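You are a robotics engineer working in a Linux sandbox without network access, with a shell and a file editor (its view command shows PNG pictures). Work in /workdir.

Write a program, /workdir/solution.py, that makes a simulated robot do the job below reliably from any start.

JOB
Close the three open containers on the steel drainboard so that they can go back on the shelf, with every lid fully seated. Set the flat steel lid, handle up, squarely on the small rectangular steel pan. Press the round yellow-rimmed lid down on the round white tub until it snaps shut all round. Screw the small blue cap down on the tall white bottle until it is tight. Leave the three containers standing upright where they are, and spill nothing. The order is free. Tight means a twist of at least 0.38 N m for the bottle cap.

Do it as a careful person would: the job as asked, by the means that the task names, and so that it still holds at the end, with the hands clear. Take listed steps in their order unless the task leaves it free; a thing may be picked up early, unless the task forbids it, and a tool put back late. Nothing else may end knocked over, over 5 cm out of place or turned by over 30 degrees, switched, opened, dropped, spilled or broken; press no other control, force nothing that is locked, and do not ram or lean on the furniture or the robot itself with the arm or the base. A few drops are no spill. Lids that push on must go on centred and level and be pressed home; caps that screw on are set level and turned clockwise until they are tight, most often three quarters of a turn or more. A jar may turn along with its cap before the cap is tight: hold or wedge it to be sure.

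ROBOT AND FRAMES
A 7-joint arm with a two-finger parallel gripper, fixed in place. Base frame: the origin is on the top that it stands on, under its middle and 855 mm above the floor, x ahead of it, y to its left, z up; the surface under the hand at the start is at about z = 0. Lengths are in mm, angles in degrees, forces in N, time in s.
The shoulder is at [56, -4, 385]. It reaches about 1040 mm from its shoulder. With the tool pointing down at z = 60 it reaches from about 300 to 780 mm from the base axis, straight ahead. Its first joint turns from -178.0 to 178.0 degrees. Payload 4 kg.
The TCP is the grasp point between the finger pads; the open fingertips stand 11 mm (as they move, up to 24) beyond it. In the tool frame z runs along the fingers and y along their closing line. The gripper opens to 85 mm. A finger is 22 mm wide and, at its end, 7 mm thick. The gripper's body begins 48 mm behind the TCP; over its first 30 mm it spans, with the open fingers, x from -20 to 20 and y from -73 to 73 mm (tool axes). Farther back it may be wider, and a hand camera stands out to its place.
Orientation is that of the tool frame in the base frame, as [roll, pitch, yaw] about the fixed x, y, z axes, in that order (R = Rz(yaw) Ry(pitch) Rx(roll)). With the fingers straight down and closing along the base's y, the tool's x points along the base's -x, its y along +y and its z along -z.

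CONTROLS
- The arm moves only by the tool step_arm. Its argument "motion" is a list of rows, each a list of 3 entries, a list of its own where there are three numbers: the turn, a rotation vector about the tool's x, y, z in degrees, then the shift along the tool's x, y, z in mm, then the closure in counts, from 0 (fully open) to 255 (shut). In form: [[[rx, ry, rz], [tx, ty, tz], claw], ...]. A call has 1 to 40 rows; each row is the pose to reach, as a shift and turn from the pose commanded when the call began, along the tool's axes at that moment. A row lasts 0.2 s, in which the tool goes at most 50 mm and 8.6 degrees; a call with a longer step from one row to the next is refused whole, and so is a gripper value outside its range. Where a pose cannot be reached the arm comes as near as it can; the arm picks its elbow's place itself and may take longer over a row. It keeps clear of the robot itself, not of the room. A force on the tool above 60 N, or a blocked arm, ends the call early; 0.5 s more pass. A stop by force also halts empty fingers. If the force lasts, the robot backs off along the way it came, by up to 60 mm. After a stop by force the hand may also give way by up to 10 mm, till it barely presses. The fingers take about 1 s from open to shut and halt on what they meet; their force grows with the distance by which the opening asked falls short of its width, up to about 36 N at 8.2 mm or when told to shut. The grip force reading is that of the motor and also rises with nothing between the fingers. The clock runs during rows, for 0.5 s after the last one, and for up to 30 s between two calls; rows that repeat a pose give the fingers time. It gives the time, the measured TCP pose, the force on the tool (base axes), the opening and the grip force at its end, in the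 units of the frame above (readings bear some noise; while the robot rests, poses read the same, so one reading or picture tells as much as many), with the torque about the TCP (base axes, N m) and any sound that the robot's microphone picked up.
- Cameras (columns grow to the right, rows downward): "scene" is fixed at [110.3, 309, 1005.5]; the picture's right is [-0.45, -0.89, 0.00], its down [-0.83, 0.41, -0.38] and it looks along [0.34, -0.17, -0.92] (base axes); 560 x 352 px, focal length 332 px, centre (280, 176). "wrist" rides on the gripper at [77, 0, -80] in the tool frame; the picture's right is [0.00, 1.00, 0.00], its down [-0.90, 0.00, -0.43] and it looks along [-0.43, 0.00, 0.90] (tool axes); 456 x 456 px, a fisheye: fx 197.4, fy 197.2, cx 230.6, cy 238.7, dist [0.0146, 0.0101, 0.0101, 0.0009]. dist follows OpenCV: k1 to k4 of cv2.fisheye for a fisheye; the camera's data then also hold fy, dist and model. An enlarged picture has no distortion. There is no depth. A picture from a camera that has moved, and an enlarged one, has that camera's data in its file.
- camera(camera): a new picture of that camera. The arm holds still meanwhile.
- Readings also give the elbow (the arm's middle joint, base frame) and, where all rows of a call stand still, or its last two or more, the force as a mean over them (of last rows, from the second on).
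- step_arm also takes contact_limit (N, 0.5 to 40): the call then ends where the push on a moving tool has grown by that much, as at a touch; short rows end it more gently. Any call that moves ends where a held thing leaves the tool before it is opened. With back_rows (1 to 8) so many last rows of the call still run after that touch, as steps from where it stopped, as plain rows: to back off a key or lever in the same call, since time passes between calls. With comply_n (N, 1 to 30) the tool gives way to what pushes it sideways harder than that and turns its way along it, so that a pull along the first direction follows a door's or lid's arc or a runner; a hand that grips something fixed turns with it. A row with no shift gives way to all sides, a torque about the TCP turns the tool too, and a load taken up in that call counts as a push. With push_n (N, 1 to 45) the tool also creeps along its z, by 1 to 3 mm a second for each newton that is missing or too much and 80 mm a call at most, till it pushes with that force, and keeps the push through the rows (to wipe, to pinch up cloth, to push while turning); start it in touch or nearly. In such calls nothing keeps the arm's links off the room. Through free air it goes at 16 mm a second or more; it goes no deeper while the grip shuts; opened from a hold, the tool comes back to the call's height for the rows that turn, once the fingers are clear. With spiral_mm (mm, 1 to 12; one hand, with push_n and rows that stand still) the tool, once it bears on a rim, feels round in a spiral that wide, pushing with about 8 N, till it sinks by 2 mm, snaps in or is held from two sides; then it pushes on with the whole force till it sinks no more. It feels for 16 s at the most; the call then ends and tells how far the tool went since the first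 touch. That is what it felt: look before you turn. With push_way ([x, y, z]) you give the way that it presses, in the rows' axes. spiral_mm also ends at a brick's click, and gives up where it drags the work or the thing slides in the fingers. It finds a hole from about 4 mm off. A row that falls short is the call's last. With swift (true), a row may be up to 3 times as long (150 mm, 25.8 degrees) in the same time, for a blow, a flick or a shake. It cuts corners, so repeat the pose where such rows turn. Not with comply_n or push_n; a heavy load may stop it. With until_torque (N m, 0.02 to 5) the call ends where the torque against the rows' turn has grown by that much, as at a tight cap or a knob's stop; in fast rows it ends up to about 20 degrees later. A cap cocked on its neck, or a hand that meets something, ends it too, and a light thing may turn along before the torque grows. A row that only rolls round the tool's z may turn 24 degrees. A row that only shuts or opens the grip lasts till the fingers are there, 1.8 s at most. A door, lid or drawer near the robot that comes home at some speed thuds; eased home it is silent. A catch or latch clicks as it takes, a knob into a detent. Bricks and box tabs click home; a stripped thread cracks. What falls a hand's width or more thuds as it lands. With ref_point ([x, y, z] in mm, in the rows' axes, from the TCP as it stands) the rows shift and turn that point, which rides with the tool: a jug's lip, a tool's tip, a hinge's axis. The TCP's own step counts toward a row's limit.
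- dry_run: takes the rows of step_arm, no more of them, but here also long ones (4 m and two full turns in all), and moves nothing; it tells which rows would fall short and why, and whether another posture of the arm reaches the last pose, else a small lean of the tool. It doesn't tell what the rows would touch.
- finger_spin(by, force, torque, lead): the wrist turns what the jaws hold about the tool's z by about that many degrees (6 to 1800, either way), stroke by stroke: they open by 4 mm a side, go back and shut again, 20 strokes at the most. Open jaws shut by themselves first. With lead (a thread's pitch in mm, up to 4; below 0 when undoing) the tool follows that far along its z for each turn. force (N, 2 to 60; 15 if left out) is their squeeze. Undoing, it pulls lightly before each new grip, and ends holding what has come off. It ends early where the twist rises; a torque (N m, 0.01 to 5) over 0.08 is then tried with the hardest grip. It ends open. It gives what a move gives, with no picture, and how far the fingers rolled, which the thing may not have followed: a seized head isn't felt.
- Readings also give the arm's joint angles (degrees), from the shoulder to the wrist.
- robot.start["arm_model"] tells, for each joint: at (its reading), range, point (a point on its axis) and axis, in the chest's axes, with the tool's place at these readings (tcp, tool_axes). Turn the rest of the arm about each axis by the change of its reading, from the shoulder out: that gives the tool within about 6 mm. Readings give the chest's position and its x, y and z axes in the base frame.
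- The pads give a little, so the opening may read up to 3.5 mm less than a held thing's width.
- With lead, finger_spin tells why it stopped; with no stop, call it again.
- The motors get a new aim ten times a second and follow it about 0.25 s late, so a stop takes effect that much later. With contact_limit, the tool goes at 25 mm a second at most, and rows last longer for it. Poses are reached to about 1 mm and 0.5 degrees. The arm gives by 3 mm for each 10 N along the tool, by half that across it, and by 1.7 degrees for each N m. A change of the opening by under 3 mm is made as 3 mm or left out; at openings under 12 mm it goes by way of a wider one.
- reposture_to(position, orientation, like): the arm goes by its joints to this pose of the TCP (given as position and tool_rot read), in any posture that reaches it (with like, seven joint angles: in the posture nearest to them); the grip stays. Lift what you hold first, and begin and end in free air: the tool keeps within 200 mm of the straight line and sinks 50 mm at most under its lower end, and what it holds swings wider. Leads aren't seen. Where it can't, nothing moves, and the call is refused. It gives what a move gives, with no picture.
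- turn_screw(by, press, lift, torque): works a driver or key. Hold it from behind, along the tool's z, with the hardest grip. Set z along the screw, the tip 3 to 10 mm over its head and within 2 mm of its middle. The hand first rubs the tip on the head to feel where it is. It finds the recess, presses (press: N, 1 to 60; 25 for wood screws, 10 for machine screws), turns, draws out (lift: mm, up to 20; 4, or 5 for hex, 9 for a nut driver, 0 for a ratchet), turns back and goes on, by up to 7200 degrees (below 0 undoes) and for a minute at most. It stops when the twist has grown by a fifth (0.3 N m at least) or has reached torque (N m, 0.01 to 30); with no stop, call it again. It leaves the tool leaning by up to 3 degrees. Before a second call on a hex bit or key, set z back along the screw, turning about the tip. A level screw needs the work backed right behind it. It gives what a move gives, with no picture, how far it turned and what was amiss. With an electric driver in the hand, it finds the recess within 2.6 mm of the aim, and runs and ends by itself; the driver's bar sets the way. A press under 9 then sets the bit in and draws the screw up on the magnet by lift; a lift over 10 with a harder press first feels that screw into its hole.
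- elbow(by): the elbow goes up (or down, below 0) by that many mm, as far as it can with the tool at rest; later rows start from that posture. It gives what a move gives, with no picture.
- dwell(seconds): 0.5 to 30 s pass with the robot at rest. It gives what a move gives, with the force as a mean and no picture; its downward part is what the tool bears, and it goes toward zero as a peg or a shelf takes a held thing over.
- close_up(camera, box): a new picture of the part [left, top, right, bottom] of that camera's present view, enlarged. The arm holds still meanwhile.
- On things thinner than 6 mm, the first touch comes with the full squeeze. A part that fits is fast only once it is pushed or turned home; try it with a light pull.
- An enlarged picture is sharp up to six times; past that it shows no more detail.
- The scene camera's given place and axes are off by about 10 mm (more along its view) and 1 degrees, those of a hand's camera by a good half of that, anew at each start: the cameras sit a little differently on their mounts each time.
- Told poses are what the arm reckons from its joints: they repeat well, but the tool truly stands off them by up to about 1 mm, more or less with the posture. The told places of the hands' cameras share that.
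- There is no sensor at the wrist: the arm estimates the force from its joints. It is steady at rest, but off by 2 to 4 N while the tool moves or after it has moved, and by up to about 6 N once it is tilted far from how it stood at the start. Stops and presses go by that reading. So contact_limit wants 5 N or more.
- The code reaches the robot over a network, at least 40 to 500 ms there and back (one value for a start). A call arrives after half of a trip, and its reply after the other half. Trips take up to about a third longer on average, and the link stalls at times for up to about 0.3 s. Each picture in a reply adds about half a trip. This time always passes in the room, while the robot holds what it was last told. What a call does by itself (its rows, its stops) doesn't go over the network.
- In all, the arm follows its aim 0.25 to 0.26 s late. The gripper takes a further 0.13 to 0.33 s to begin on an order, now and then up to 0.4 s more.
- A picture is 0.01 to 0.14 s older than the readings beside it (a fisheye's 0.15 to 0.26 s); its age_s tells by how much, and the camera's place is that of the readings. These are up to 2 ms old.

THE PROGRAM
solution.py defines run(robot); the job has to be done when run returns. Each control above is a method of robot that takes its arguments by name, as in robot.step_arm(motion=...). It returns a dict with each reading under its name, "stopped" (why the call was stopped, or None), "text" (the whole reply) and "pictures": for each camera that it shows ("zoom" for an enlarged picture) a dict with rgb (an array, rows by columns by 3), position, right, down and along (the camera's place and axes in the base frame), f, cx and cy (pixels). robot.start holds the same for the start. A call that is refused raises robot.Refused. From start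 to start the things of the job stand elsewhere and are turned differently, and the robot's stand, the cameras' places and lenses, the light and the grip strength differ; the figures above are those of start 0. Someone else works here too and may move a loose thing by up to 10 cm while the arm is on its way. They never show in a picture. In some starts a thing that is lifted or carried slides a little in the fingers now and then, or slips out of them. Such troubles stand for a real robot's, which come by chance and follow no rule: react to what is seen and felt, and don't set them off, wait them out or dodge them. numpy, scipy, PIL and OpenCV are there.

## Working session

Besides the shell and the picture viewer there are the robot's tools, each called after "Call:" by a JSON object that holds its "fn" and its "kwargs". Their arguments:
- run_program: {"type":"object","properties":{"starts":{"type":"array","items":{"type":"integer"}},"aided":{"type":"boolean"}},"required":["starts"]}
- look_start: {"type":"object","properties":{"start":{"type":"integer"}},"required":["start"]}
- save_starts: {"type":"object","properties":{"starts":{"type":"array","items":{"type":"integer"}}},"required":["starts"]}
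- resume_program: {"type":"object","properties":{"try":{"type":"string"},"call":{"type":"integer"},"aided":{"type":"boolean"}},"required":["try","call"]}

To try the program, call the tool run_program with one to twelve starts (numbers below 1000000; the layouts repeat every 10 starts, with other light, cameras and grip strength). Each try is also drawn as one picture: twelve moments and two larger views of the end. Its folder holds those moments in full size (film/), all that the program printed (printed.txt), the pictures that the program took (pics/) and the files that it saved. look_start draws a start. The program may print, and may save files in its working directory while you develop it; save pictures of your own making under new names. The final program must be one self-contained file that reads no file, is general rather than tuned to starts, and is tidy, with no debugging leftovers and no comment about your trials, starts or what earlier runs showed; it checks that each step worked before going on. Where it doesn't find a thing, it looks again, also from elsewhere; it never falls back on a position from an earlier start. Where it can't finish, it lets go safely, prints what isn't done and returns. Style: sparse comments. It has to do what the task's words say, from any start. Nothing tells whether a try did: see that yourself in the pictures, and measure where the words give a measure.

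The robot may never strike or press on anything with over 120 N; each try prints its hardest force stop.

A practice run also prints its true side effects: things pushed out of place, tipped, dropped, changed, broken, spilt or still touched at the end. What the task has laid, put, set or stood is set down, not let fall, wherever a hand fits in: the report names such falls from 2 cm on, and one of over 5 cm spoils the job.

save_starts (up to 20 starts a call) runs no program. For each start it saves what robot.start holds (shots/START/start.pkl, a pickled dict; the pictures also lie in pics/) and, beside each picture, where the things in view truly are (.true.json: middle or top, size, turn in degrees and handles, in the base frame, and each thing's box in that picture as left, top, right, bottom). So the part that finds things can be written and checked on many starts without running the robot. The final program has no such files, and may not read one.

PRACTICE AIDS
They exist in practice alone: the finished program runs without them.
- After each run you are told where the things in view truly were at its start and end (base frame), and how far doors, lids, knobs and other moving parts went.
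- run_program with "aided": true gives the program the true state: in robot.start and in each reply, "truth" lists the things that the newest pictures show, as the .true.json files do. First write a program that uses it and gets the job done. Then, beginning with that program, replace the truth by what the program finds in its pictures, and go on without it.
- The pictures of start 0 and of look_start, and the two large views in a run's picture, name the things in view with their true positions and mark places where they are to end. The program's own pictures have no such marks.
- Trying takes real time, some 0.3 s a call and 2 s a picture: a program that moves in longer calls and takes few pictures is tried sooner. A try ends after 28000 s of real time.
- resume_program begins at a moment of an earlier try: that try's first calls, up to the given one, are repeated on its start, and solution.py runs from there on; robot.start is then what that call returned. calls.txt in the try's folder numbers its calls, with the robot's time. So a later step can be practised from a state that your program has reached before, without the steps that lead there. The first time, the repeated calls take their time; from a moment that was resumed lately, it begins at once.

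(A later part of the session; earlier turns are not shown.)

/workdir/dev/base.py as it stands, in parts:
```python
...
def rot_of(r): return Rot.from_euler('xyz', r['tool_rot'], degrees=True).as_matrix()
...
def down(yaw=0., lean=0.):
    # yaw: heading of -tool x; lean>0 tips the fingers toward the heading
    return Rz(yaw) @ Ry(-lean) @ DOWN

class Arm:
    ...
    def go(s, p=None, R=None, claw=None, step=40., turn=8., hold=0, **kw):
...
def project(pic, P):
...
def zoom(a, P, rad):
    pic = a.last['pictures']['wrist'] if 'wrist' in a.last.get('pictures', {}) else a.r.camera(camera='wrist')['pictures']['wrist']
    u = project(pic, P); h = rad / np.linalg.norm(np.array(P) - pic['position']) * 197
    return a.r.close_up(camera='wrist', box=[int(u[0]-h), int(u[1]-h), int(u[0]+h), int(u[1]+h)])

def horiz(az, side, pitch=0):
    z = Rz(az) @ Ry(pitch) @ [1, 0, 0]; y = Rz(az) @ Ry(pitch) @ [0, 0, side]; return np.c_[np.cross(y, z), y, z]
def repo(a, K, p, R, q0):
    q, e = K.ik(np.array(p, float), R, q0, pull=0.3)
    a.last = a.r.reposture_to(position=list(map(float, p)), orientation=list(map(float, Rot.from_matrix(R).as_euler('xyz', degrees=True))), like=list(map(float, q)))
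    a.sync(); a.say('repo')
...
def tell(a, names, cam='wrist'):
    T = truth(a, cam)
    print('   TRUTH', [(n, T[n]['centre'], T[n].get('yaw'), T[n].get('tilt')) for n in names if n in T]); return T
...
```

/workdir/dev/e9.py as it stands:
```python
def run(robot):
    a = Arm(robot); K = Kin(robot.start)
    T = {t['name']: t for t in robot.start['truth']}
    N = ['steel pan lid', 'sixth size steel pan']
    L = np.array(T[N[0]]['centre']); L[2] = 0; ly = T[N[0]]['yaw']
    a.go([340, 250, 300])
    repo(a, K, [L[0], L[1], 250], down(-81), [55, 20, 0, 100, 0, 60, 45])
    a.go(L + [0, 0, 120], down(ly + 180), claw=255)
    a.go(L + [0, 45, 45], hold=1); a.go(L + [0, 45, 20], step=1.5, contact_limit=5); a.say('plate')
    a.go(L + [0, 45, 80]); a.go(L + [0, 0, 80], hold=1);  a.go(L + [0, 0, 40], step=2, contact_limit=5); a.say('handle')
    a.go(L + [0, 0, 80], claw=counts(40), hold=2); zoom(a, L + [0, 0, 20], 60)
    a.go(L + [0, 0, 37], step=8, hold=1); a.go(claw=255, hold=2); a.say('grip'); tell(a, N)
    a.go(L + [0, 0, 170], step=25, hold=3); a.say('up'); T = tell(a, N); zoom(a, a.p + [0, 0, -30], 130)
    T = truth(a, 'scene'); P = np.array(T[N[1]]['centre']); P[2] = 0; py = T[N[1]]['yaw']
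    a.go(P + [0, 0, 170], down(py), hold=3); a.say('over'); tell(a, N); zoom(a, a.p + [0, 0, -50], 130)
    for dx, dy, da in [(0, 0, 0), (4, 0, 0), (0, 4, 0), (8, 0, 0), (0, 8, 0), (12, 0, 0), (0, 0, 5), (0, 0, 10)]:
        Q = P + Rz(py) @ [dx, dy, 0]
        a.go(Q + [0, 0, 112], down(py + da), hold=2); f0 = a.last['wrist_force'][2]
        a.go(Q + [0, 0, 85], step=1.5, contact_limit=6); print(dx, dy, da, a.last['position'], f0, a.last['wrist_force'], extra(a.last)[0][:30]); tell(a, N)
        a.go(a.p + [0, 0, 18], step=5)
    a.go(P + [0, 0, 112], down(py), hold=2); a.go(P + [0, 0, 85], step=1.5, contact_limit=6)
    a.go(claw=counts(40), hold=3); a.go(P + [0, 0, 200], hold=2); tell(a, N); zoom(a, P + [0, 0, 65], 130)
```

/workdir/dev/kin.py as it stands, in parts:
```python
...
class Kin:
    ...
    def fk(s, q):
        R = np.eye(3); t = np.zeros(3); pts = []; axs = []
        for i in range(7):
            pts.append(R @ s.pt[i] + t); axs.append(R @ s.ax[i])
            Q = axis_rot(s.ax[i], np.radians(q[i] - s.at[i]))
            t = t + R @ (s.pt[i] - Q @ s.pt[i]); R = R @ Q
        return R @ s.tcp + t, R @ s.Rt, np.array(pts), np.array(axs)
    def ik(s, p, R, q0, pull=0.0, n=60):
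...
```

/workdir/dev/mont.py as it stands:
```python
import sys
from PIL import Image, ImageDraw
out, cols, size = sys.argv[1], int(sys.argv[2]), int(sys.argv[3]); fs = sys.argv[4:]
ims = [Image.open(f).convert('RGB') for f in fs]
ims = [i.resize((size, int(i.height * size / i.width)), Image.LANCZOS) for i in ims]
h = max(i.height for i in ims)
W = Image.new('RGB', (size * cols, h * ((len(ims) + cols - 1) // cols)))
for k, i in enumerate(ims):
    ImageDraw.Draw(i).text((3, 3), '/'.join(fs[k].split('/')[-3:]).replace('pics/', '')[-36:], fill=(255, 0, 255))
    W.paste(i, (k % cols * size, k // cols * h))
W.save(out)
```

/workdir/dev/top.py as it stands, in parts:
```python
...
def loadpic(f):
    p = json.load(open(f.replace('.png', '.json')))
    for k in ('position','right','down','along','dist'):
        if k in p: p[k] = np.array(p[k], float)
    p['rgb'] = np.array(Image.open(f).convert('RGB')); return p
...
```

View /tmp/m.png

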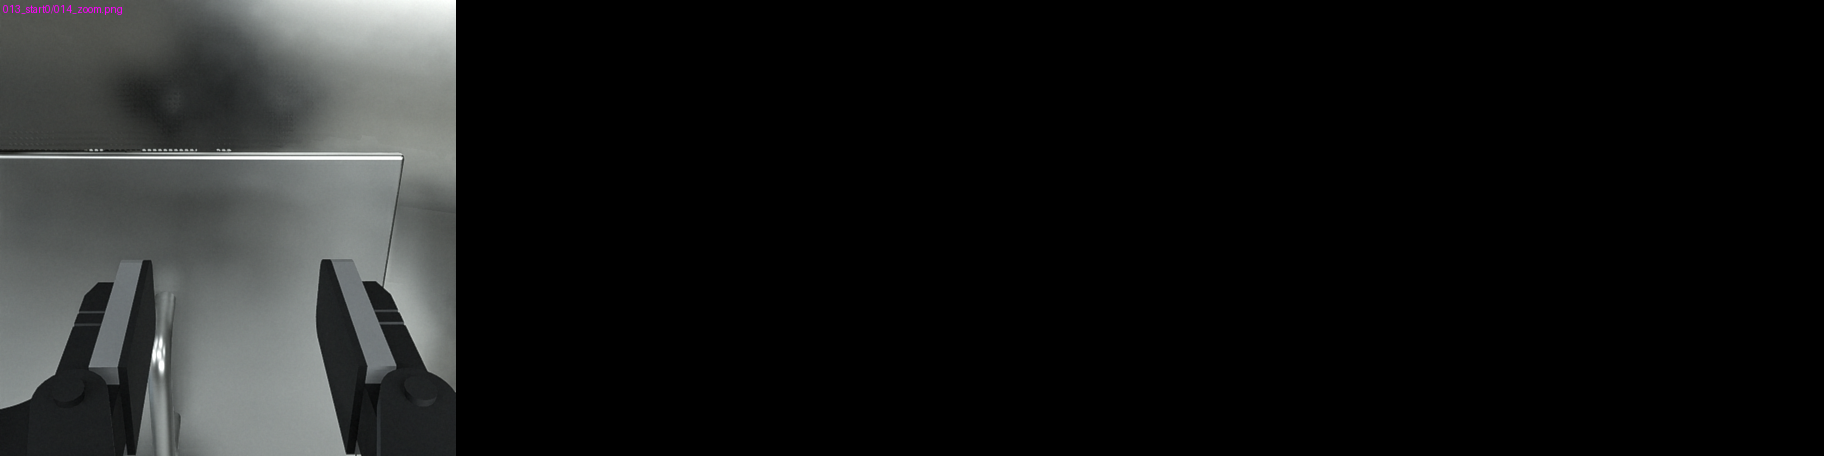

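```bash
cd /workdir; python3 - <<'EOF'
s=open('dev/base.py').read()
s=s.replace("box=[int(u[0]-h), int(u[1]-h), int(u[0]+h), int(u[1]+h)]","box=[int(v) for v in np.clip([u[0]-h, u[1]-h, u[0]+h, u[1]+h], 0, 456)]")
open('dev/base.py','w').write(s)
s=open('dev/e9.py').read()
s=s.replace("    a.go(L + [0, 45, 45], hold=1)","    L = np.array(tell(a, N)[N[0]]['centre']); L[2] = 0\n    a.go(L + [0, 45, 45], hold=1)")
open('dev/e9.py','w').write(s)
EOF
cat dev/base.py dev/kin.py dev/e9.py > solution.py
```

```text
(no output)
```

Call:
{"fn": "run_program", "kwargs": {"starts": [0], "aided": true}}

```text
start 0: the program ran to its end; ended at 83 s after 63 calls; force stops 0; side effects: none; picture: runs/014_start0/film.png
truly, at the start (base frame, mm): steel pan lid middle [305.0, 373.0, 18.0], turned -171.0 degrees; sixth size steel pan middle [574.0, 312.0, 33.0], turned -85.0 degrees; soda crystals tub middle [386.0, 177.0, 54.0], turned 112.0 degrees; pot detergent bottle middle [591.0, 80.0, 119.0], turned -173.0 degrees; lid middle [400.0, 19.0, 5.0], turned -90.0 degrees; bottle cap middle [280.0, 230.0, 9.0], turned -90.0 degrees
truly, at the end (base frame, mm): steel pan lid middle [575.0, 312.0, 83.0], turned 95.0 degrees; sixth size steel pan middle [574.0, 312.0, 33.0], turned -85.0 degrees; soda crystals tub middle [386.0, 177.0, 54.0], turned 112.0 degrees; pot detergent bottle middle [591.0, 80.0, 119.0], turned -173.0 degrees; bottle cap middle [280.0, 230.0, 9.0], turned -90.0 degrees; lid middle [400.0, 19.0, 5.0], turned -90.0 degrees
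, 23.6, 104.9] ['mean force: [-0.57, 0.68, 2.04]']
   TRUTH [('steel pan lid', [305.0, 373.0, 18.0], -171.0, 0), ('sixth size steel pan', [574.0, 312.0, 33.0], -85.0, 0)]
up t 28.9 p [304.3, 373.4, 170.2] [-179.9, 0.1, -171.3] F [1.4, 0.7, 0.1] T [-0.01, 0.22, -0.09] w 7.6 g 36.0 J [40.7, 39.0, -24.0, 104.2, 22.9, 41.6, 111.4] ['mean force: [0.99, 0.56, 0.47]']
   TRUTH [('steel pan lid', [305.0, 373.0, 151.0], -171.0, 0), ('sixth size steel pan', [574.0, 312.0, 33.0], -85.0, 0)]
over t 33.1 p [573.7, 312.6, 169.9] [180.0, 0.2, 95.3] F [0.5, 1.9, -0.5] T [-0.06, 0.07, -0.08] w 7.6 g 35.3 J [31.1, 52.3, -0.4, 68.9, 0.6, 58.9, 63.7] ['mean force: [1.04, 1.71, -0.32]']
   TRUTH [('steel pan lid', [574.0, 312.0, 151.0], 95.0, 0), ('sixth size steel pan', [574.0, 312.0, 33.0], -85.0, 0)]
0 0 0 [574.7, 313.1, 101.6] 0.5 [-0.1, 1.0, 2.2] stopped in row 11: the force o
   TRUTH [('steel pan lid', [575.0, 313.0, 83.0], 95.0, 0), ('sixth size steel pan', [574.0, 312.0, 33.0], -85.0, 0)]
4 0 0 [574.0, 307.5, 101.7] -2.7 [0.4, 1.3, 1.2] stopped in row 10: the force o
   TRUTH [('steel pan lid', [574.0, 307.0, 83.0], 95.0, 0), ('sixth size steel pan', [574.0, 312.0, 33.0], -85.0, 0)]
0 4 0 [578.4, 312.6, 101.8] 0.1 [0.5, 0.4, 1.2] stopped in row 11: the force o
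   TRUTH [('steel pan lid', [578.0, 312.0, 83.0], 95.0, 0), ('sixth size steel pan', [574.0, 312.0, 33.0], -85.0, 0)]
8 0 0 [574.2, 303.7, 105.2] 0.1 [-0.6, 1.4, 1.5] stopped in row 7: the force on
   TRUTH [('steel pan lid', [574.0, 303.0, 83.0], 95.0, 0), ('sixth size steel pan', [574.0, 312.0, 33.0], -85.0, 0)]
0 8 0 [582.5, 313.4, 105.1] 1.2 [-0.5, 0.1, 0.3] stopped in row 9: the force on
   TRUTH [('steel pan lid', [583.0, 313.0, 83.0], 95.0, 0), ('sixth size steel pan', [574.0, 312.0, 33.0], -85.0, 0)]
12 0 0 [575.0, 299.8, 105.0] -0.1 [0.1, 0.8, -0.2] stopped in row 9: the force on
   TRUTH [('steel pan lid', [575.0, 299.0, 83.0], 95.0, 0), ('sixth size steel pan', [574.0, 312.0, 33.0], -85.0, 0)]
0 0 5 [573.7, 311.8, 105.2] -0.5 [1.7, 0.1, 1.6] stopped in row 8: the force on
   TRUTH [('steel pan lid', [574.0, 312.0, 83.0], 100.0, 0), ('sixth size steel pan', [574.0, 312.0, 33.0], -85.0, 0)]
0 0 10 [573.4, 311.5, 105.0] -1.9 [1.4, 1.3, 1.0] stopped in row 8: the force on
   TRUTH [('steel pan lid', [574.0, 311.0, 83.0], 105.0, 0), ('sixth size steel pan', [574.0, 312.0, 33.0], -85.0, 0)]
   TRUTH [('steel pan lid', [575.0, 312.0, 83.0], 95.0, 0), ('sixth size steel pan', [574.0, 312.0, 33.0], -85.0, 0)]
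```

```bash
cd /workdir; d=$(ls -d runs/* | tail -1); head -9 $d/printed.txt | cut -c1-200; python3 dev/mont.py /tmp/m.png 4 456 $(ls $d/pics/*zoom.png | tail -n 6)
```

```text
repo t 6.4 p [305.2, 372.5, 250.4] [-179.9, -0.2, 99.2] F [-0.9, 1.2, 0.7] T [-0.27, -0.34, -0.29] w 85.1 g 0.1 J [56.9, 28.3, 0.8, 100.1, -0.7, 51.5, 43.4] []
   TRUTH [('steel pan lid', [305.0, 373.0, 18.0], -171.0, 0), ('sixth size steel pan', [574.0, 312.0, 33.0], -85.0, 0)]
plate t 14.5 p [306.1, 417.1, 27.8] [-179.9, 0.1, -171.3] F [0.5, 1.2, 1.0] T [0.02, -0.02, -0.19] w 0.0 g 29.0 J [50.2, 57.3, -14.5, 98.1, 27.0, 28.1, 106.4] ["stopped in row 14: the force on the too
handle t 20.8 p [304.3, 373.8, 57.1] [-179.9, 0.1, -171.3] F [0.6, 2.8, 3.2] T [-0.38, 0.01, -0.07] w 0.0 g 28.7 J [46.5, 51.5, -15.5, 106.3, 28.8, 26.1, 106.2] ["stopped in row 14: the force on the t
grip t 26.3 p [304.7, 372.9, 37.0] [-179.9, 0.1, -171.2] F [0.6, 1.2, 1.5] T [0.01, 0.09, -0.07] w 7.6 g 36.0 J [47.0, 54.0, -14.3, 106.1, 30.4, 23.6, 104.9] ['mean force: [-0.57, 0.68, 2.04]']
   TRUTH [('steel pan lid', [305.0, 373.0, 18.0], -171.0, 0), ('sixth size steel pan', [574.0, 312.0, 33.0], -85.0, 0)]
up t 28.9 p [304.3, 373.4, 170.2] [-179.9, 0.1, -171.3] F [1.4, 0.7, 0.1] T [-0.01, 0.22, -0.09] w 7.6 g 36.0 J [40.7, 39.0, -24.0, 104.2, 22.9, 41.6, 111.4] ['mean force: [0.99, 0.56, 0.47]']
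   TRUTH [('steel pan lid', [305.0, 373.0, 151.0], -171.0, 0), ('sixth size steel pan', [574.0, 312.0, 33.0], -85.0, 0)]
over t 33.1 p [573.7, 312.6, 169.9] [180.0, 0.2, 95.3] F [0.5, 1.9, -0.5] T [-0.06, 0.07, -0.08] w 7.6 g 35.3 J [31.1, 52.3, -0.4, 68.9, 0.6, 58.9, 63.7] ['mean force: [1.04, 1.71, -0.32]']
```

View /tmp/m.png

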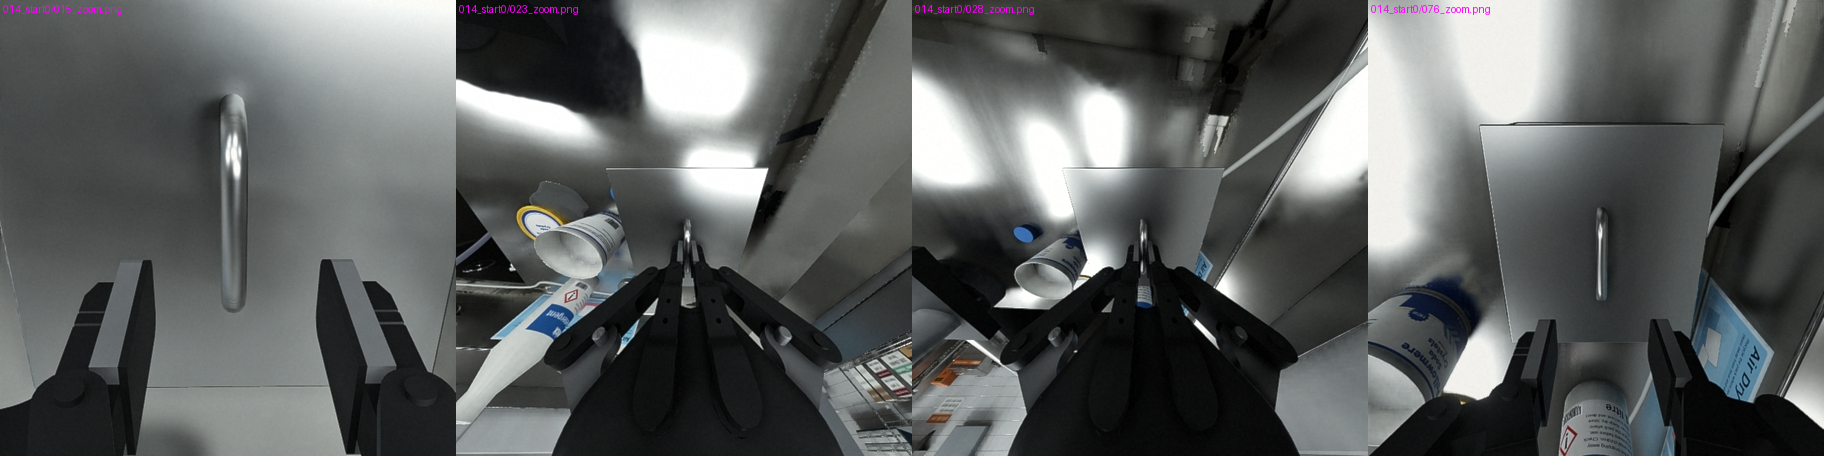

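```bash
cd /workdir
cat > dev/e10.py <<'EOF'
def run(robot):
    a = Arm(robot); K = Kin(robot.start)
    a.go([330, 50, 350], claw=255)
    R = horiz(10, -1, -20); z = R[:, 2]
    repo(a, K, [340, 0, 700], R, [-70, 20, 0, 130, 90, -70, -90])
    for h in (700, 715, 730, 745, 760, 775):
        a.go([375, 0, h - 8], R, hold=1); a.go([450, 0, h - 8], step=5, contact_limit=6)
        print('front', h, np.round(np.array(a.last['position']) + 24 * z, 1), bool(a.last['stopped']), a.last['joint angles'])
        a.go([375, 0, h - 8])
    a.go([360, 0, 640]); R = horiz(10, -1, -45); z = R[:, 2]
    for x in (440, 470, 540):
        a.go([x, 0, 670], R, hold=1); a.go([x, 0, 770], step=5, contact_limit=6)
        print('under', x, np.round(np.array(a.last['position']) + 24 * z, 1), bool(a.last['stopped']), a.last['joint angles'])
        a.go([x, 0, 670])
    R = horiz(10, -1, 30); z = R[:, 2]
    a.go([500, -30, 550], horiz(10, -1, 0)); 
    for h in (400, 200, 150, 100, 60):
        a.go([640, -50, h], R, hold=1); a.go([760, -50, h], step=5, contact_limit=6)
        print('wall', h, np.round(np.array(a.last['position']) + 24 * z, 1), bool(a.last['stopped']), a.last['joint angles'])
        a.go([640, -50, h])
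    a.go([600, -50, 330]); a.go([450, 0, 330])
    repo(a, K, [400, 0, 300], down(-90), [0, 20, 0, 100, 0, 60, 90])
    for P in ([520, -290], [570, -330], [400, -150], [400, -165], [400, -400]):
        a.go(P + [300], hold=1); 
        if P[0] == 400: a.go(P + [50])
        a.go(P + [150 if P[0] > 400 else -20], step=5, contact_limit=6)
        print('down', np.round(np.array(a.last['position']) - [0, 0, 24], 1), bool(a.last['stopped']))
        a.go(P + [300])
EOF
cat dev/base.py dev/kin.py dev/e10.py > solution.py
cat > /tmp/t.py <<'EOF'
import sys; sys.path.insert(0,'/workdir/dev')
from base import *
exec(open('/workdir/dev/kin.py').read())
np.set_printoptions(precision=1, suppress=True, linewidth=150)
d = pickle.load(open('shots/0/start.pkl','rb')); K = Kin(d)
def sim(q0, q1):
    p0,R0,_,_ = K.fk(q0); p1,R1,_,_ = K.fk(q1); rv = Rot.from_matrix(R0.T@R1).as_rotvec(); q=np.array(q0,float)
    for k in range(1,41): q,e = K.ik(p0+(p1-p0)*k/40, R0@Rot.from_rotvec(rv*k/40).as_matrix(), q)
    print(q, q1)
sim([7.7, 38.8, -0.9, 80.4, 0.6, 61.0, 144.3],[23.6, 40.0, 26.8, 82.0, -19.1, 62.2, 39.9])
sim([23.6, 40.0, 26.8, 82.0, -19.1, 62.2, 39.9],[38.6, 49.4, 59.0, 82.1, -43.1, 72.6, -92.3])
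sim([40.3, 9.6, -6.7, 117.9, 1.5, 52.7, 88.4],[7.3, 36.1, -1.8, 77.8, 1.4, 66.0, 143.8])
sim([-81.0, 78.5, -10.1, 91.7, 139.9, -91.1, -104.0],[-57.0, 84.3, -23.3, 116.0, 130.6, -59.9, -90.9])
sim([40.7, 39.0, -24.0, 104.2, 22.9, 41.6, 111.4],[31.1, 52.3, -0.4, 68.9, 0.6, 58.9, 63.7])
sim([-55.6, 38.6, -4.1, 131.1, 116.2, -71.9, -101.2],[-60.2, 23.1, -0.2, 124.6, 109.2, -78.5, -122.4])
sim([41.1, 14.9, -6.0, 122.7, 2.4, 42.5, 87.9],[46.5, 51.2, 0.4, 130.5, 9.0, -1.7, 80.8])
EOF
python3 /tmp/t.py
```

```text
[ 25.2  40.5  29.8  82.1 -21.2  62.7  41.5] [23.6, 40.0, 26.8, 82.0, -19.1, 62.2, 39.9]
[ 39.8  50.8  62.3  82.2 -45.6  74.2 -90.6] [38.6, 49.4, 59.0, 82.1, -43.1, 72.6, -92.3]
[  7.7  36.1  -1.   77.8   0.9  66.  144.2] [7.3, 36.1, -1.8, 77.8, 1.4, 66.0, 143.8]
[-56.9  84.2 -23.1 116.  130.5 -60.1 -90.7] [-57.0, 84.3, -23.3, 116.0, 130.6, -59.9, -90.9]
[31.2 52.3 -0.2 68.9  0.4 58.9 63.8] [31.1, 52.3, -0.4, 68.9, 0.6, 58.9, 63.7]
[ -60.5   23.1   -0.6  124.6  109.2  -78.3 -122.5] [-60.2, 23.1, -0.2, 124.6, 109.2, -78.5, -122.4]
[ 46.4  51.2   0.3 130.5   6.   -1.7  83.8] [46.5, 51.2, 0.4, 130.5, 9.0, -1.7, 80.8]
```

Call:
{"fn": "run_program", "kwargs": {"starts": [0]}}

```text
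start 0: the program crashed; ended at 2 s after 2 calls; force stops 0; side effects: none; picture: runs/015_start0/film.png
truly, at the start (base frame, mm): steel pan lid middle [305.0, 373.0, 18.0], turned -171.0 degrees; sixth size steel pan middle [574.0, 312.0, 33.0], turned -85.0 degrees; soda crystals tub middle [386.0, 177.0, 54.0], turned 112.0 degrees; pot detergent bottle middle [591.0, 80.0, 119.0], turned -173.0 degrees; lid middle [400.0, 19.0, 5.0], turned -90.0 degrees; bottle cap middle [280.0, 230.0, 9.0], turned -90.0 degrees
truly, at the end (base frame, mm): steel pan lid middle [305.0, 373.0, 18.0], turned -171.0 degrees; sixth size steel pan middle [574.0, 312.0, 33.0], turned -85.0 degrees; soda crystals tub middle [386.0, 177.0, 54.0], turned 112.0 degrees; pot detergent bottle middle [591.0, 80.0, 119.0], turned -173.0 degrees; lid middle [400.0, 19.0, 5.0], turned -90.0 degrees; bottle cap middle [280.0, 230.0, 9.0], turned -90.0 degrees
Traceback (most recent call last):
  File "solution.py", line 110, in run
    repo(a, K, [340, 0, 700], R, [-70, 20, 0, 130, 90, -70, -90])
    ~~~~^^^^^^^^^^^^^^^^^^^^^^^^^^^^^^^^^^^^^^^^^^^^^^^^^^^^^^^^^
  File "solution.py", line 61, in repo
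    a.last = a.r.reposture_to(position=list(map(float, p)), orientation=list(map(float, Rot.from_matrix(R).as_euler('xyz', degrees=True))), like=list(map(float, q)))
             ~~~~~~~~~~~~~~~~^^^^^^^^^^^^^^^^^^^^^^^^^^^^^^^^^^^^^^^^^^^^^^^^^^^^^^^^^^^^^^^^^^^^^^^^^^^^^^^^^^^^^^^^^^^^^^^^^^^^^^^^^^^^^^^^^^^^^^^^^^^^^^^^^^^^^^^^
Refused: it found no way there; nothing moved
```

```bash
cd /workdir; cat > dev/e10.py <<'EOF'
def best(K, p, R):
    rng = np.random.default_rng(0); out = []
    for k in range(25):
        q0 = [rng.uniform(-90,30), 30, rng.uniform(-60,60), 90, rng.uniform(-170,170), rng.uniform(-100,100), rng.uniform(-170,170)]
        q,e = K.ik(np.array(p, float),R,q0,pull=0.3)
        if e<2e-3: out.append((np.minimum(q-K.range[:,0],K.range[:,1]-q).min(),q))
    return max(out, key=lambda o: o[0])[1]
def run(robot):
    a = Arm(robot); K = Kin(robot.start)
    a.go([330, 50, 400], claw=255)
    R = horiz(50, -1, 0); z = R[:, 2]
    repo(a, K, [330, 100, 650], R, best(K, [330, 100, 650], R))
    for h in (715, 730, 745, 760, 780):
        a.go([380, 100, h], R, hold=1); a.go([460, 100, h], step=5, contact_limit=6)
        print('front', h, np.round(np.array(a.last['position']) + 24 * z, 1), bool(a.last['stopped']), a.last['joint angles'])
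        a.go([380, 100, h])
    a.go([380, 100, 640]); R = horiz(50, -1, -30); z = R[:, 2]
    for x in (445, 480, 560):
        a.go([x, 150, 660], R, hold=1); a.go([x, 150, 790], step=5, contact_limit=6)
        print('under', x, np.round(np.array(a.last['position']) + 24 * z, 1), bool(a.last['stopped']), a.last['joint angles'])
        a.go([x, 150, 660])
    R = horiz(20, -1, 35); z = R[:, 2]
    a.go([560, 0, 550], horiz(35, -1, 0)); 
    for h in (400, 215, 170, 130, 70):
        a.go([640, -60, h], R, hold=1); a.go([760, -60, h], step=5, contact_limit=6)
        print('wall', h, np.round(np.array(a.last['position']) + 24 * z, 1), bool(a.last['stopped']), a.last['joint angles'])
        a.go([640, -60, h])
    a.go([600, -50, 330]); a.go([450, 0, 330])
    repo(a, K, [400, 0, 300], down(-90), [0, 20, 0, 100, 0, 60, 90])
    for P in ([520, -290], [570, -330], [400, -148], [400, -160]):
        a.go(P + [300], hold=1); 
        if P[0] == 400: a.go(P + [50])
        a.go(P + [150 if P[0] > 400 else -10], step=5, contact_limit=6)
        print('down', np.round(np.array(a.last['position']) - [0, 0, 24], 1), bool(a.last['stopped']))
        a.go(P + [300])
EOF
cat dev/base.py dev/kin.py dev/e10.py > solution.py
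```

```text
(no output)
```

Call:
{"fn": "run_program", "kwargs": {"starts": [0], "aided": true}}

```text
start 0: the program ran to its end; ended at 122 s after 60 calls; force stops 0; side effects: none; picture: runs/016_start0/film.png
truly, at the start (base frame, mm): steel pan lid middle [305.0, 373.0, 18.0], turned -171.0 degrees; sixth size steel pan middle [574.0, 312.0, 33.0], turned -85.0 degrees; soda crystals tub middle [386.0, 177.0, 54.0], turned 112.0 degrees; pot detergent bottle middle [591.0, 80.0, 119.0], turned -173.0 degrees; lid middle [400.0, 19.0, 5.0], turned -90.0 degrees; bottle cap middle [280.0, 230.0, 9.0], turned -90.0 degrees
truly, at the end (base frame, mm): steel pan lid middle [305.0, 373.0, 18.0], turned -171.0 degrees; sixth size steel pan middle [574.0, 312.0, 33.0], turned -85.0 degrees; soda crystals tub middle [386.0, 177.0, 54.0], turned 112.0 degrees; pot detergent bottle middle [591.0, 80.0, 119.0], turned -173.0 degrees; left swing spout middle [573.0, -332.0, 201.0], turned to -38.0 degrees (shut -70.0, open 70.0); left mixer hot tap middle [635.0, -280.0, 158.0], turned to 0.0 degrees (shut 0.0, open 120.0); lid middle [400.0, 19.0, 5.0], turned -90.0 degrees
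truly, parts that move: left mixer hot tap turns from 0 (shut) to 120 (open) degrees: 0 at the start, 0 to 0 on the way, 0 at the end; left swing spout turns from -70 (shut) to 70 (open) degrees: -38 at the start, -38 to -38 on the way, -38 at the end; left mixer cold tap turns from 0 (shut) to 120 (open) degrees: 0 at the start, 0 to 0 on the way, 0 at the end
repo t 9.8 p [329.7, 99.9, 649.5] [-90.0, -0.2, -39.8] F [-0.5, 4.1, 2.4] T [-0.31, 0.55, -0.85] w 0.0 g 29.1 J [44.5, -51.4, 40.8, 134.5, -60.7, 33.5, 1.9] []
front 715 [443.7 118.8 714.9] True [56.2, -38.1, 49.8, 118.2, -63.2, 35.8, 1.5]
front 730 [436.7 116.8 730.1] True [53.3, -37.4, 48.1, 115.9, -61.8, 38.9, -1.4]
front 745 [436.7 119.3 745.1] True [52.0, -36.3, 46.9, 114.0, -62.2, 40.0, -3.1]
front 760 [436.5 118.8 759.6] True [48.9, -34.5, 45.1, 111.1, -61.0, 42.6, -7.1]
front 780 [464.2 117.6 780.5] True [53.0, -30.7, 50.0, 105.6, -62.6, 45.1, -6.4]
under 445 [458.  165.1 718.7] True [119.6, -80.4, 49.3, 140.2, -11.5, -38.4, -11.2]
under 480 [493.3 166.2 717.9] True [123.2, -84.1, 52.5, 135.7, -8.2, -34.9, -8.1]
under 560 [574.1 166.1 714.9] True [127.2, -87.4, 57.8, 122.7, -3.0, -22.8, -6.3]
wall 400 [744.  -55.5 386.5] True [125.8, -35.7, 129.4, 98.5, -25.7, 12.6, -26.0]
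wall 215 [735.9 -53.5 201.5] True [123.4, -63.5, 122.7, 108.7, -18.0, -14.4, -11.8]
wall 170 [701.8 -52.9 156. ] True [119.6, -71.6, 121.2, 115.0, -12.4, -22.8, -9.5]
wall 130 [688.8 -54.3 116.4] True [118.1, -78.1, 122.2, 115.9, -7.9, -25.7, -7.1]
wall 70 [688.9 -52.9  55.8] True [118.6, -87.0, 124.4, 113.0, -3.1, -28.5, -4.4]
repo t 95.8 p [399.5, -0.4, 300.3] [179.9, -0.2, 89.9] F [0.6, 0.5, 2.9] T [0.14, -0.04, -0.1] w 0.0 g 28.7 J [-2.4, 11.9, -2.3, 114.6, 0.4, 53.5, 89.7] []
down [ 520.6 -289.4  252.3] True
down [ 571.1 -329.4  247.6] True
down [ 398.7 -149.9    0. ] True
down [ 399.6 -159.8  -34.2] False
```

Call:
{"fn": "save_starts", "kwargs": {"starts": [20,21,22,23,24,25,26,27,28,29,30,31,32,33,34,35,36,37,38,39]}}

```text
shots/20: start.pkl, pics/000_scene.true.json, pics/000_wrist.true.json
shots/21: start.pkl, pics/000_scene.true.json, pics/000_wrist.true.json
shots/22: start.pkl, pics/000_scene.true.json, pics/000_wrist.true.json
shots/23: start.pkl, pics/000_scene.true.json, pics/000_wrist.true.json
shots/24: start.pkl, pics/000_scene.true.json, pics/000_wrist.true.json
shots/25: start.pkl, pics/000_scene.true.json, pics/000_wrist.true.json
shots/26: start.pkl, pics/000_scene.true.json, pics/000_wrist.true.json
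shots/27: start.pkl, pics/000_scene.true.json, pics/000_wrist.true.json
shots/28: start.pkl, pics/000_scene.true.json, pics/000_wrist.true.json
shots/29: start.pkl, pics/000_scene.true.json, pics/000_wrist.true.json
shots/30: start.pkl, pics/000_scene.true.json, pics/000_wrist.true.json
shots/31: start.pkl, pics/000_scene.true.json, pics/000_wrist.true.json
shots/32: start.pkl, pics/000_scene.true.json, pics/000_wrist.true.json
shots/33: start.pkl, pics/000_scene.true.json, pics/000_wrist.true.json
shots/34: start.pkl, pics/000_scene.true.json, pics/000_wrist.true.json
shots/35: start.pkl, pics/000_scene.true.json, pics/000_wrist.true.json
shots/36: start.pkl, pics/000_scene.true.json, pics/000_wrist.true.json
shots/37: start.pkl, pics/000_scene.true.json, pics/000_wrist.true.json
shots/38: start.pkl, pics/000_scene.true.json, pics/000_wrist.true.json
shots/39: start.pkl, pics/000_scene.true.json, pics/000_wrist.true.json
```

```bash
cd /workdir
mkdir -p src; cat > src/10_head.py <<'EOF'
"""Closes the steel pan, the soda tub and the detergent bottle on the drainboard."""
import cv2
import numpy as np
from scipy.optimize import least_squares, minimize
from scipy.spatial.transform import Rotation

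# Sizes of the things (mm): radius or half sides, and the height of the top.
CAP_R, CAP_H = 22.5, 18.0
LID_R, LID_H = 59.0, 9.5
TUB_R, TUB_H = 55.0, 107.0
BOTTLE_R, NECK_R, BOTTLE_H = 40.0, 20.0, 238.0
PAN_HALF, PAN_H = (88.0, 81.0), 65.0
PLATE_HALF, PLATE_H, HANDLE_H = (87.0, 80.0), 3.5, 35.0
SINK_LENGTH, SINK_WIDTH = 698.0, 425.0

UP = np.array([0.0, 0.0, 1.0])


class Trouble(Exception):
    """A step did not work out."""


def turn(axis, degrees):
    return Rotation.from_euler(axis, degrees, degrees=True).as_matrix()


def heading(degrees):
    return turn("z", degrees)[:, 0]


def bearing(v):
    return float(np.degrees(np.arctan2(v[1], v[0])))


def wrap(degrees, period=360.0):
    return (degrees + period / 2) % period - period / 2


def at(xy, z):
    return np.array([xy[0], xy[1], z], float)


def apart(a, b):
    return float(np.hypot(a[0] - b[0], a[1] - b[1]))


def downward(yaw):
    """Fingers down; the hand camera lies opposite to the heading yaw."""
    return turn("z", yaw) @ np.diag([-1.0, 1.0, -1.0])


def sideways(yaw, side, pitch=0.0):
    """Fingers along the heading yaw, one above the other; side is the sign of the tool's y."""
    frame = turn("z", yaw) @ turn("y", pitch)
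    y, z = side * frame[:, 2], frame[:, 0]
    return np.column_stack([np.cross(y, z), y, z])


EOF
cat > /tmp/t.py <<'EOF'
import sys; sys.path.insert(0,'/workdir/dev')
from base import *
from PIL import Image
ims=[pickle.load(open(f'shots/{s}/start.pkl','rb'))['pictures']['wrist']['rgb'].mean(2) for s in range(40)]
A=np.array(ims)
dark=(A<60).mean(0)
im=np.hstack([dark*255, np.clip(np.percentile(A,90,axis=0),0,255)]).astype(np.uint8)
im=cv2.cvtColor(im,cv2.COLOR_GRAY2RGB)
for x in range(0,456,50):
    for y in range(0,456,50): cv2.circle(im,(x,y),1,(255,0,0),-1)
Image.fromarray(im).save('/tmp/m.png')
for s in range(20,40):
    d=pickle.load(open(f'shots/{s}/start.pkl','rb')); w=d['pictures']['wrist']; R=rot_of(d)
    print(s,d['position'],d['joint angles'], np.round(R.T@(w['position']-d['position']),1), w['f'],w['cx'],w['cy'])
EOF
python3 /tmp/t.py
```

```text
20 [337.4, 312.0, 464.1] [50.1, 14.1, 2.6, 79.4, -0.6, 86.4, 132.7] [ 77.4  -1.  -78.8] 197.4 230.6 238.7
21 [357.5, 289.6, 408.9] [38.4, 15.3, -7.6, 88.2, 2.1, 76.5, 133.9] [ 77.8   1.3 -78.7] 197.4 230.6 238.7
22 [251.0, 385.0, 379.4] [60.0, 18.2, -4.6, 89.6, 1.5, 72.2, 115.2] [ 78.2   0.9 -78.6] 197.4 230.6 238.7
23 [175.5, 332.8, 476.1] [70.8, 5.2, 0.2, 88.1, 0.0, 86.7, 109.4] [ 75.5   0.3 -78.9] 197.4 230.6 238.7
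24 [357.1, -117.2, 380.2] [-9.1, 3.4, 13.5, 108.2, -0.9, 68.6, -157.1] [ 75.6   0.1 -78.7] 197.4 230.6 238.7
25 [179.9, 330.7, 470.4] [69.9, 5.2, 0.1, 89.1, 0.0, 85.6, 110.1] [ 76.    0.4 -78.9] 197.4 230.6 238.7
26 [376.6, 1.0, 478.7] [-112.4, -28.0, -72.5, 91.4, -26.8, 96.8, -141.3] [ 76.1   0.1 -78.9] 197.4 230.6 238.7
27 [490.9, -17.2, 348.9] [-137.9, -46.4, -90.1, 91.8, -46.6, 88.7, -130.8] [ 77.9  -0.7 -78.9] 197.4 230.6 238.7
28 [372.7, -53.7, 478.9] [-123.8, -30.3, -70.7, 91.3, -28.8, 98.4, -128.7] [ 78.4   0.5 -78.7] 197.4 230.6 238.7
29 [460.0, 0.8, 423.6] [-48.6, 42.3, -94.8, 87.3, 42.4, 95.2, 136.8] [ 77.9  -0.4 -79.2] 197.4 230.6 238.7
30 [357.2, 289.2, 399.7] [38.7, 15.6, -7.2, 89.5, 2.0, 75.0, 134.0] [ 76.2  -1.2 -78.8] 197.4 230.6 238.7
31 [370.8, -65.3, 478.9] [-125.4, -29.4, -71.6, 91.2, -28.0, 97.7, -127.8] [ 77.2  -1.1 -78.8] 197.4 230.6 238.7
32 [375.3, -26.8, 470.2] [-71.3, 29.9, -103.8, 92.8, 29.1, 94.4, 148.0] [ 76.    0.8 -78.8] 197.4 230.6 238.7
33 [322.3, 195.2, 428.3] [22.7, 3.1, -14.5, 99.3, 0.8, 77.6, 142.6] [ 77.5  -1.6 -78.8] 197.4 230.6 238.7
34 [472.6, -104.0, 349.3] [22.5, 24.3, 53.1, 95.6, -20.4, 70.4, -144.9] [ 75.8  -0.4 -79.2] 197.4 230.6 238.7
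35 [376.1, 1.5, 479.0] [-112.9, -29.2, -71.4, 91.4, -27.8, 97.7, -140.0] [ 75.4  -0.2 -78.6] 197.4 230.6 238.7
36 [191.8, 418.0, 384.2] [67.6, 19.2, -6.5, 87.3, 2.2, 73.6, 105.5] [ 76.3   0.7 -79. ] 197.4 230.6 238.7
37 [371.5, -62.2, 348.9] [-132.5, -45.6, -71.6, 110.9, -42.8, 87.7, -110.1] [ 76.1  -0.2 -79.3] 197.4 230.6 238.7
38 [458.5, -37.6, 379.2] [39.9, 21.2, 63.2, 96.5, -19.6, 74.4, -152.9] [ 75.9   0.4 -78.8] 197.4 230.6 238.7
39 [425.2, 32.2, 397.3] [126.1, -41.1, 79.4, 99.9, 40.3, 89.3, 129.6] [ 78.6   0.2 -78.5] 197.4 230.6 238.7
```

View /tmp/m.png

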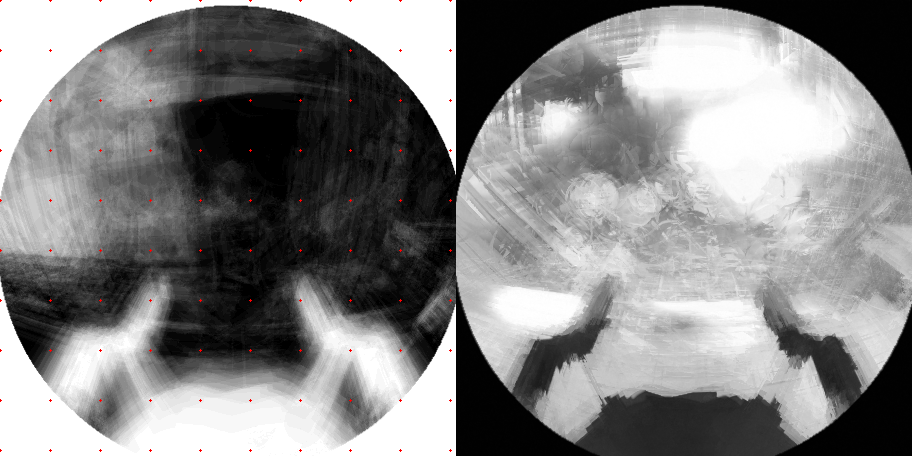

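```bash
cd /workdir; cat > /tmp/t.py <<'EOF'
import sys; sys.path.insert(0,'/workdir/dev')
from base import *
np.set_printoptions(precision=3, suppress=True, linewidth=150)
for s in range(0,12):
    d=pickle.load(open(f'shots/{s}/start.pkl','rb')); w=d['pictures']['wrist']; R=rot_of(d)
    print(s, np.round(R.T@(w['position']-d['position']),1), R.T@w['right'], R.T@w['along'], project(w, d['position']+R@[11,42.5,11]).round(0))
from top import loadpic
for n,p,r in [(3,[380.1, -150.2, 399.7],[-179.8, -0.1, 90.2]),(7,[400.5, 100.1, 400.0],[-110.0, 0.0, -30.1]),(20,[379.8, -230.4, 5.2],[-90.1, 0.0, -29.9])]:
    w=loadpic(f'runs/004_start0/pics/{n:03d}_wrist.png'); R=rot_of({'tool_rot':r})
    print(np.round(R.T@(w['position']-p),1), R.T@w['right'], R.T@w['along'])
EOF
python3 /tmp/t.py
```

```text
0 [ 76.8  -1.3 -78.9] [-0.     1.    -0.001] [-0.43   0.     0.903] [305. 274.]
1 [ 77.5   1.2 -78.9] [-0.001  1.     0.   ] [-0.431 -0.001  0.902] [301. 275.]
2 [ 77.9  -0.3 -79.2] [ 0.001  1.    -0.   ] [-0.431  0.001  0.902] [303. 275.]
3 [ 76.9   1.1 -78.9] [-0.  1.  0.] [-0.431 -0.     0.902] [301. 274.]
4 [ 75.7  -0.4 -78.7] [0. 1. 0.] [-0.431  0.     0.902] [304. 273.]
5 [ 75.8   0.6 -78.8] [-0.001  1.     0.002] [-0.432 -0.003  0.902] [303. 273.]
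6 [ 77.5  -0.9 -78.7] [-0.     1.     0.001] [-0.431 -0.001  0.902] [305. 275.]
7 [ 78.5  -0.3 -79. ] [0. 1. 0.] [-0.429 -0.     0.903] [303. 276.]
8 [ 77.9   0.8 -78.9] [ 0.  1. -0.] [-0.429  0.     0.903] [301. 276.]
9 [ 77.3   1.4 -78.6] [-0.001  1.     0.001] [-0.43  -0.001  0.903] [301. 275.]
10 [ 77.1   0.9 -78.9] [-0.     1.     0.001] [-0.43  -0.001  0.902] [302. 274.]
11 [ 77.7  -1.2 -78.6] [0.002 1.    0.   ] [-0.431  0.     0.902] [305. 275.]
[ 75.5   0.1 -78.7] [ 0.001  1.    -0.   ] [-0.43   0.001  0.903]
[ 78.1   1.6 -80.5] [-0.  1.  0.] [-0.431 -0.     0.902]
[ 78.    1.3 -80.9] [ 0.001  1.    -0.001] [-0.43   0.001  0.903]
```

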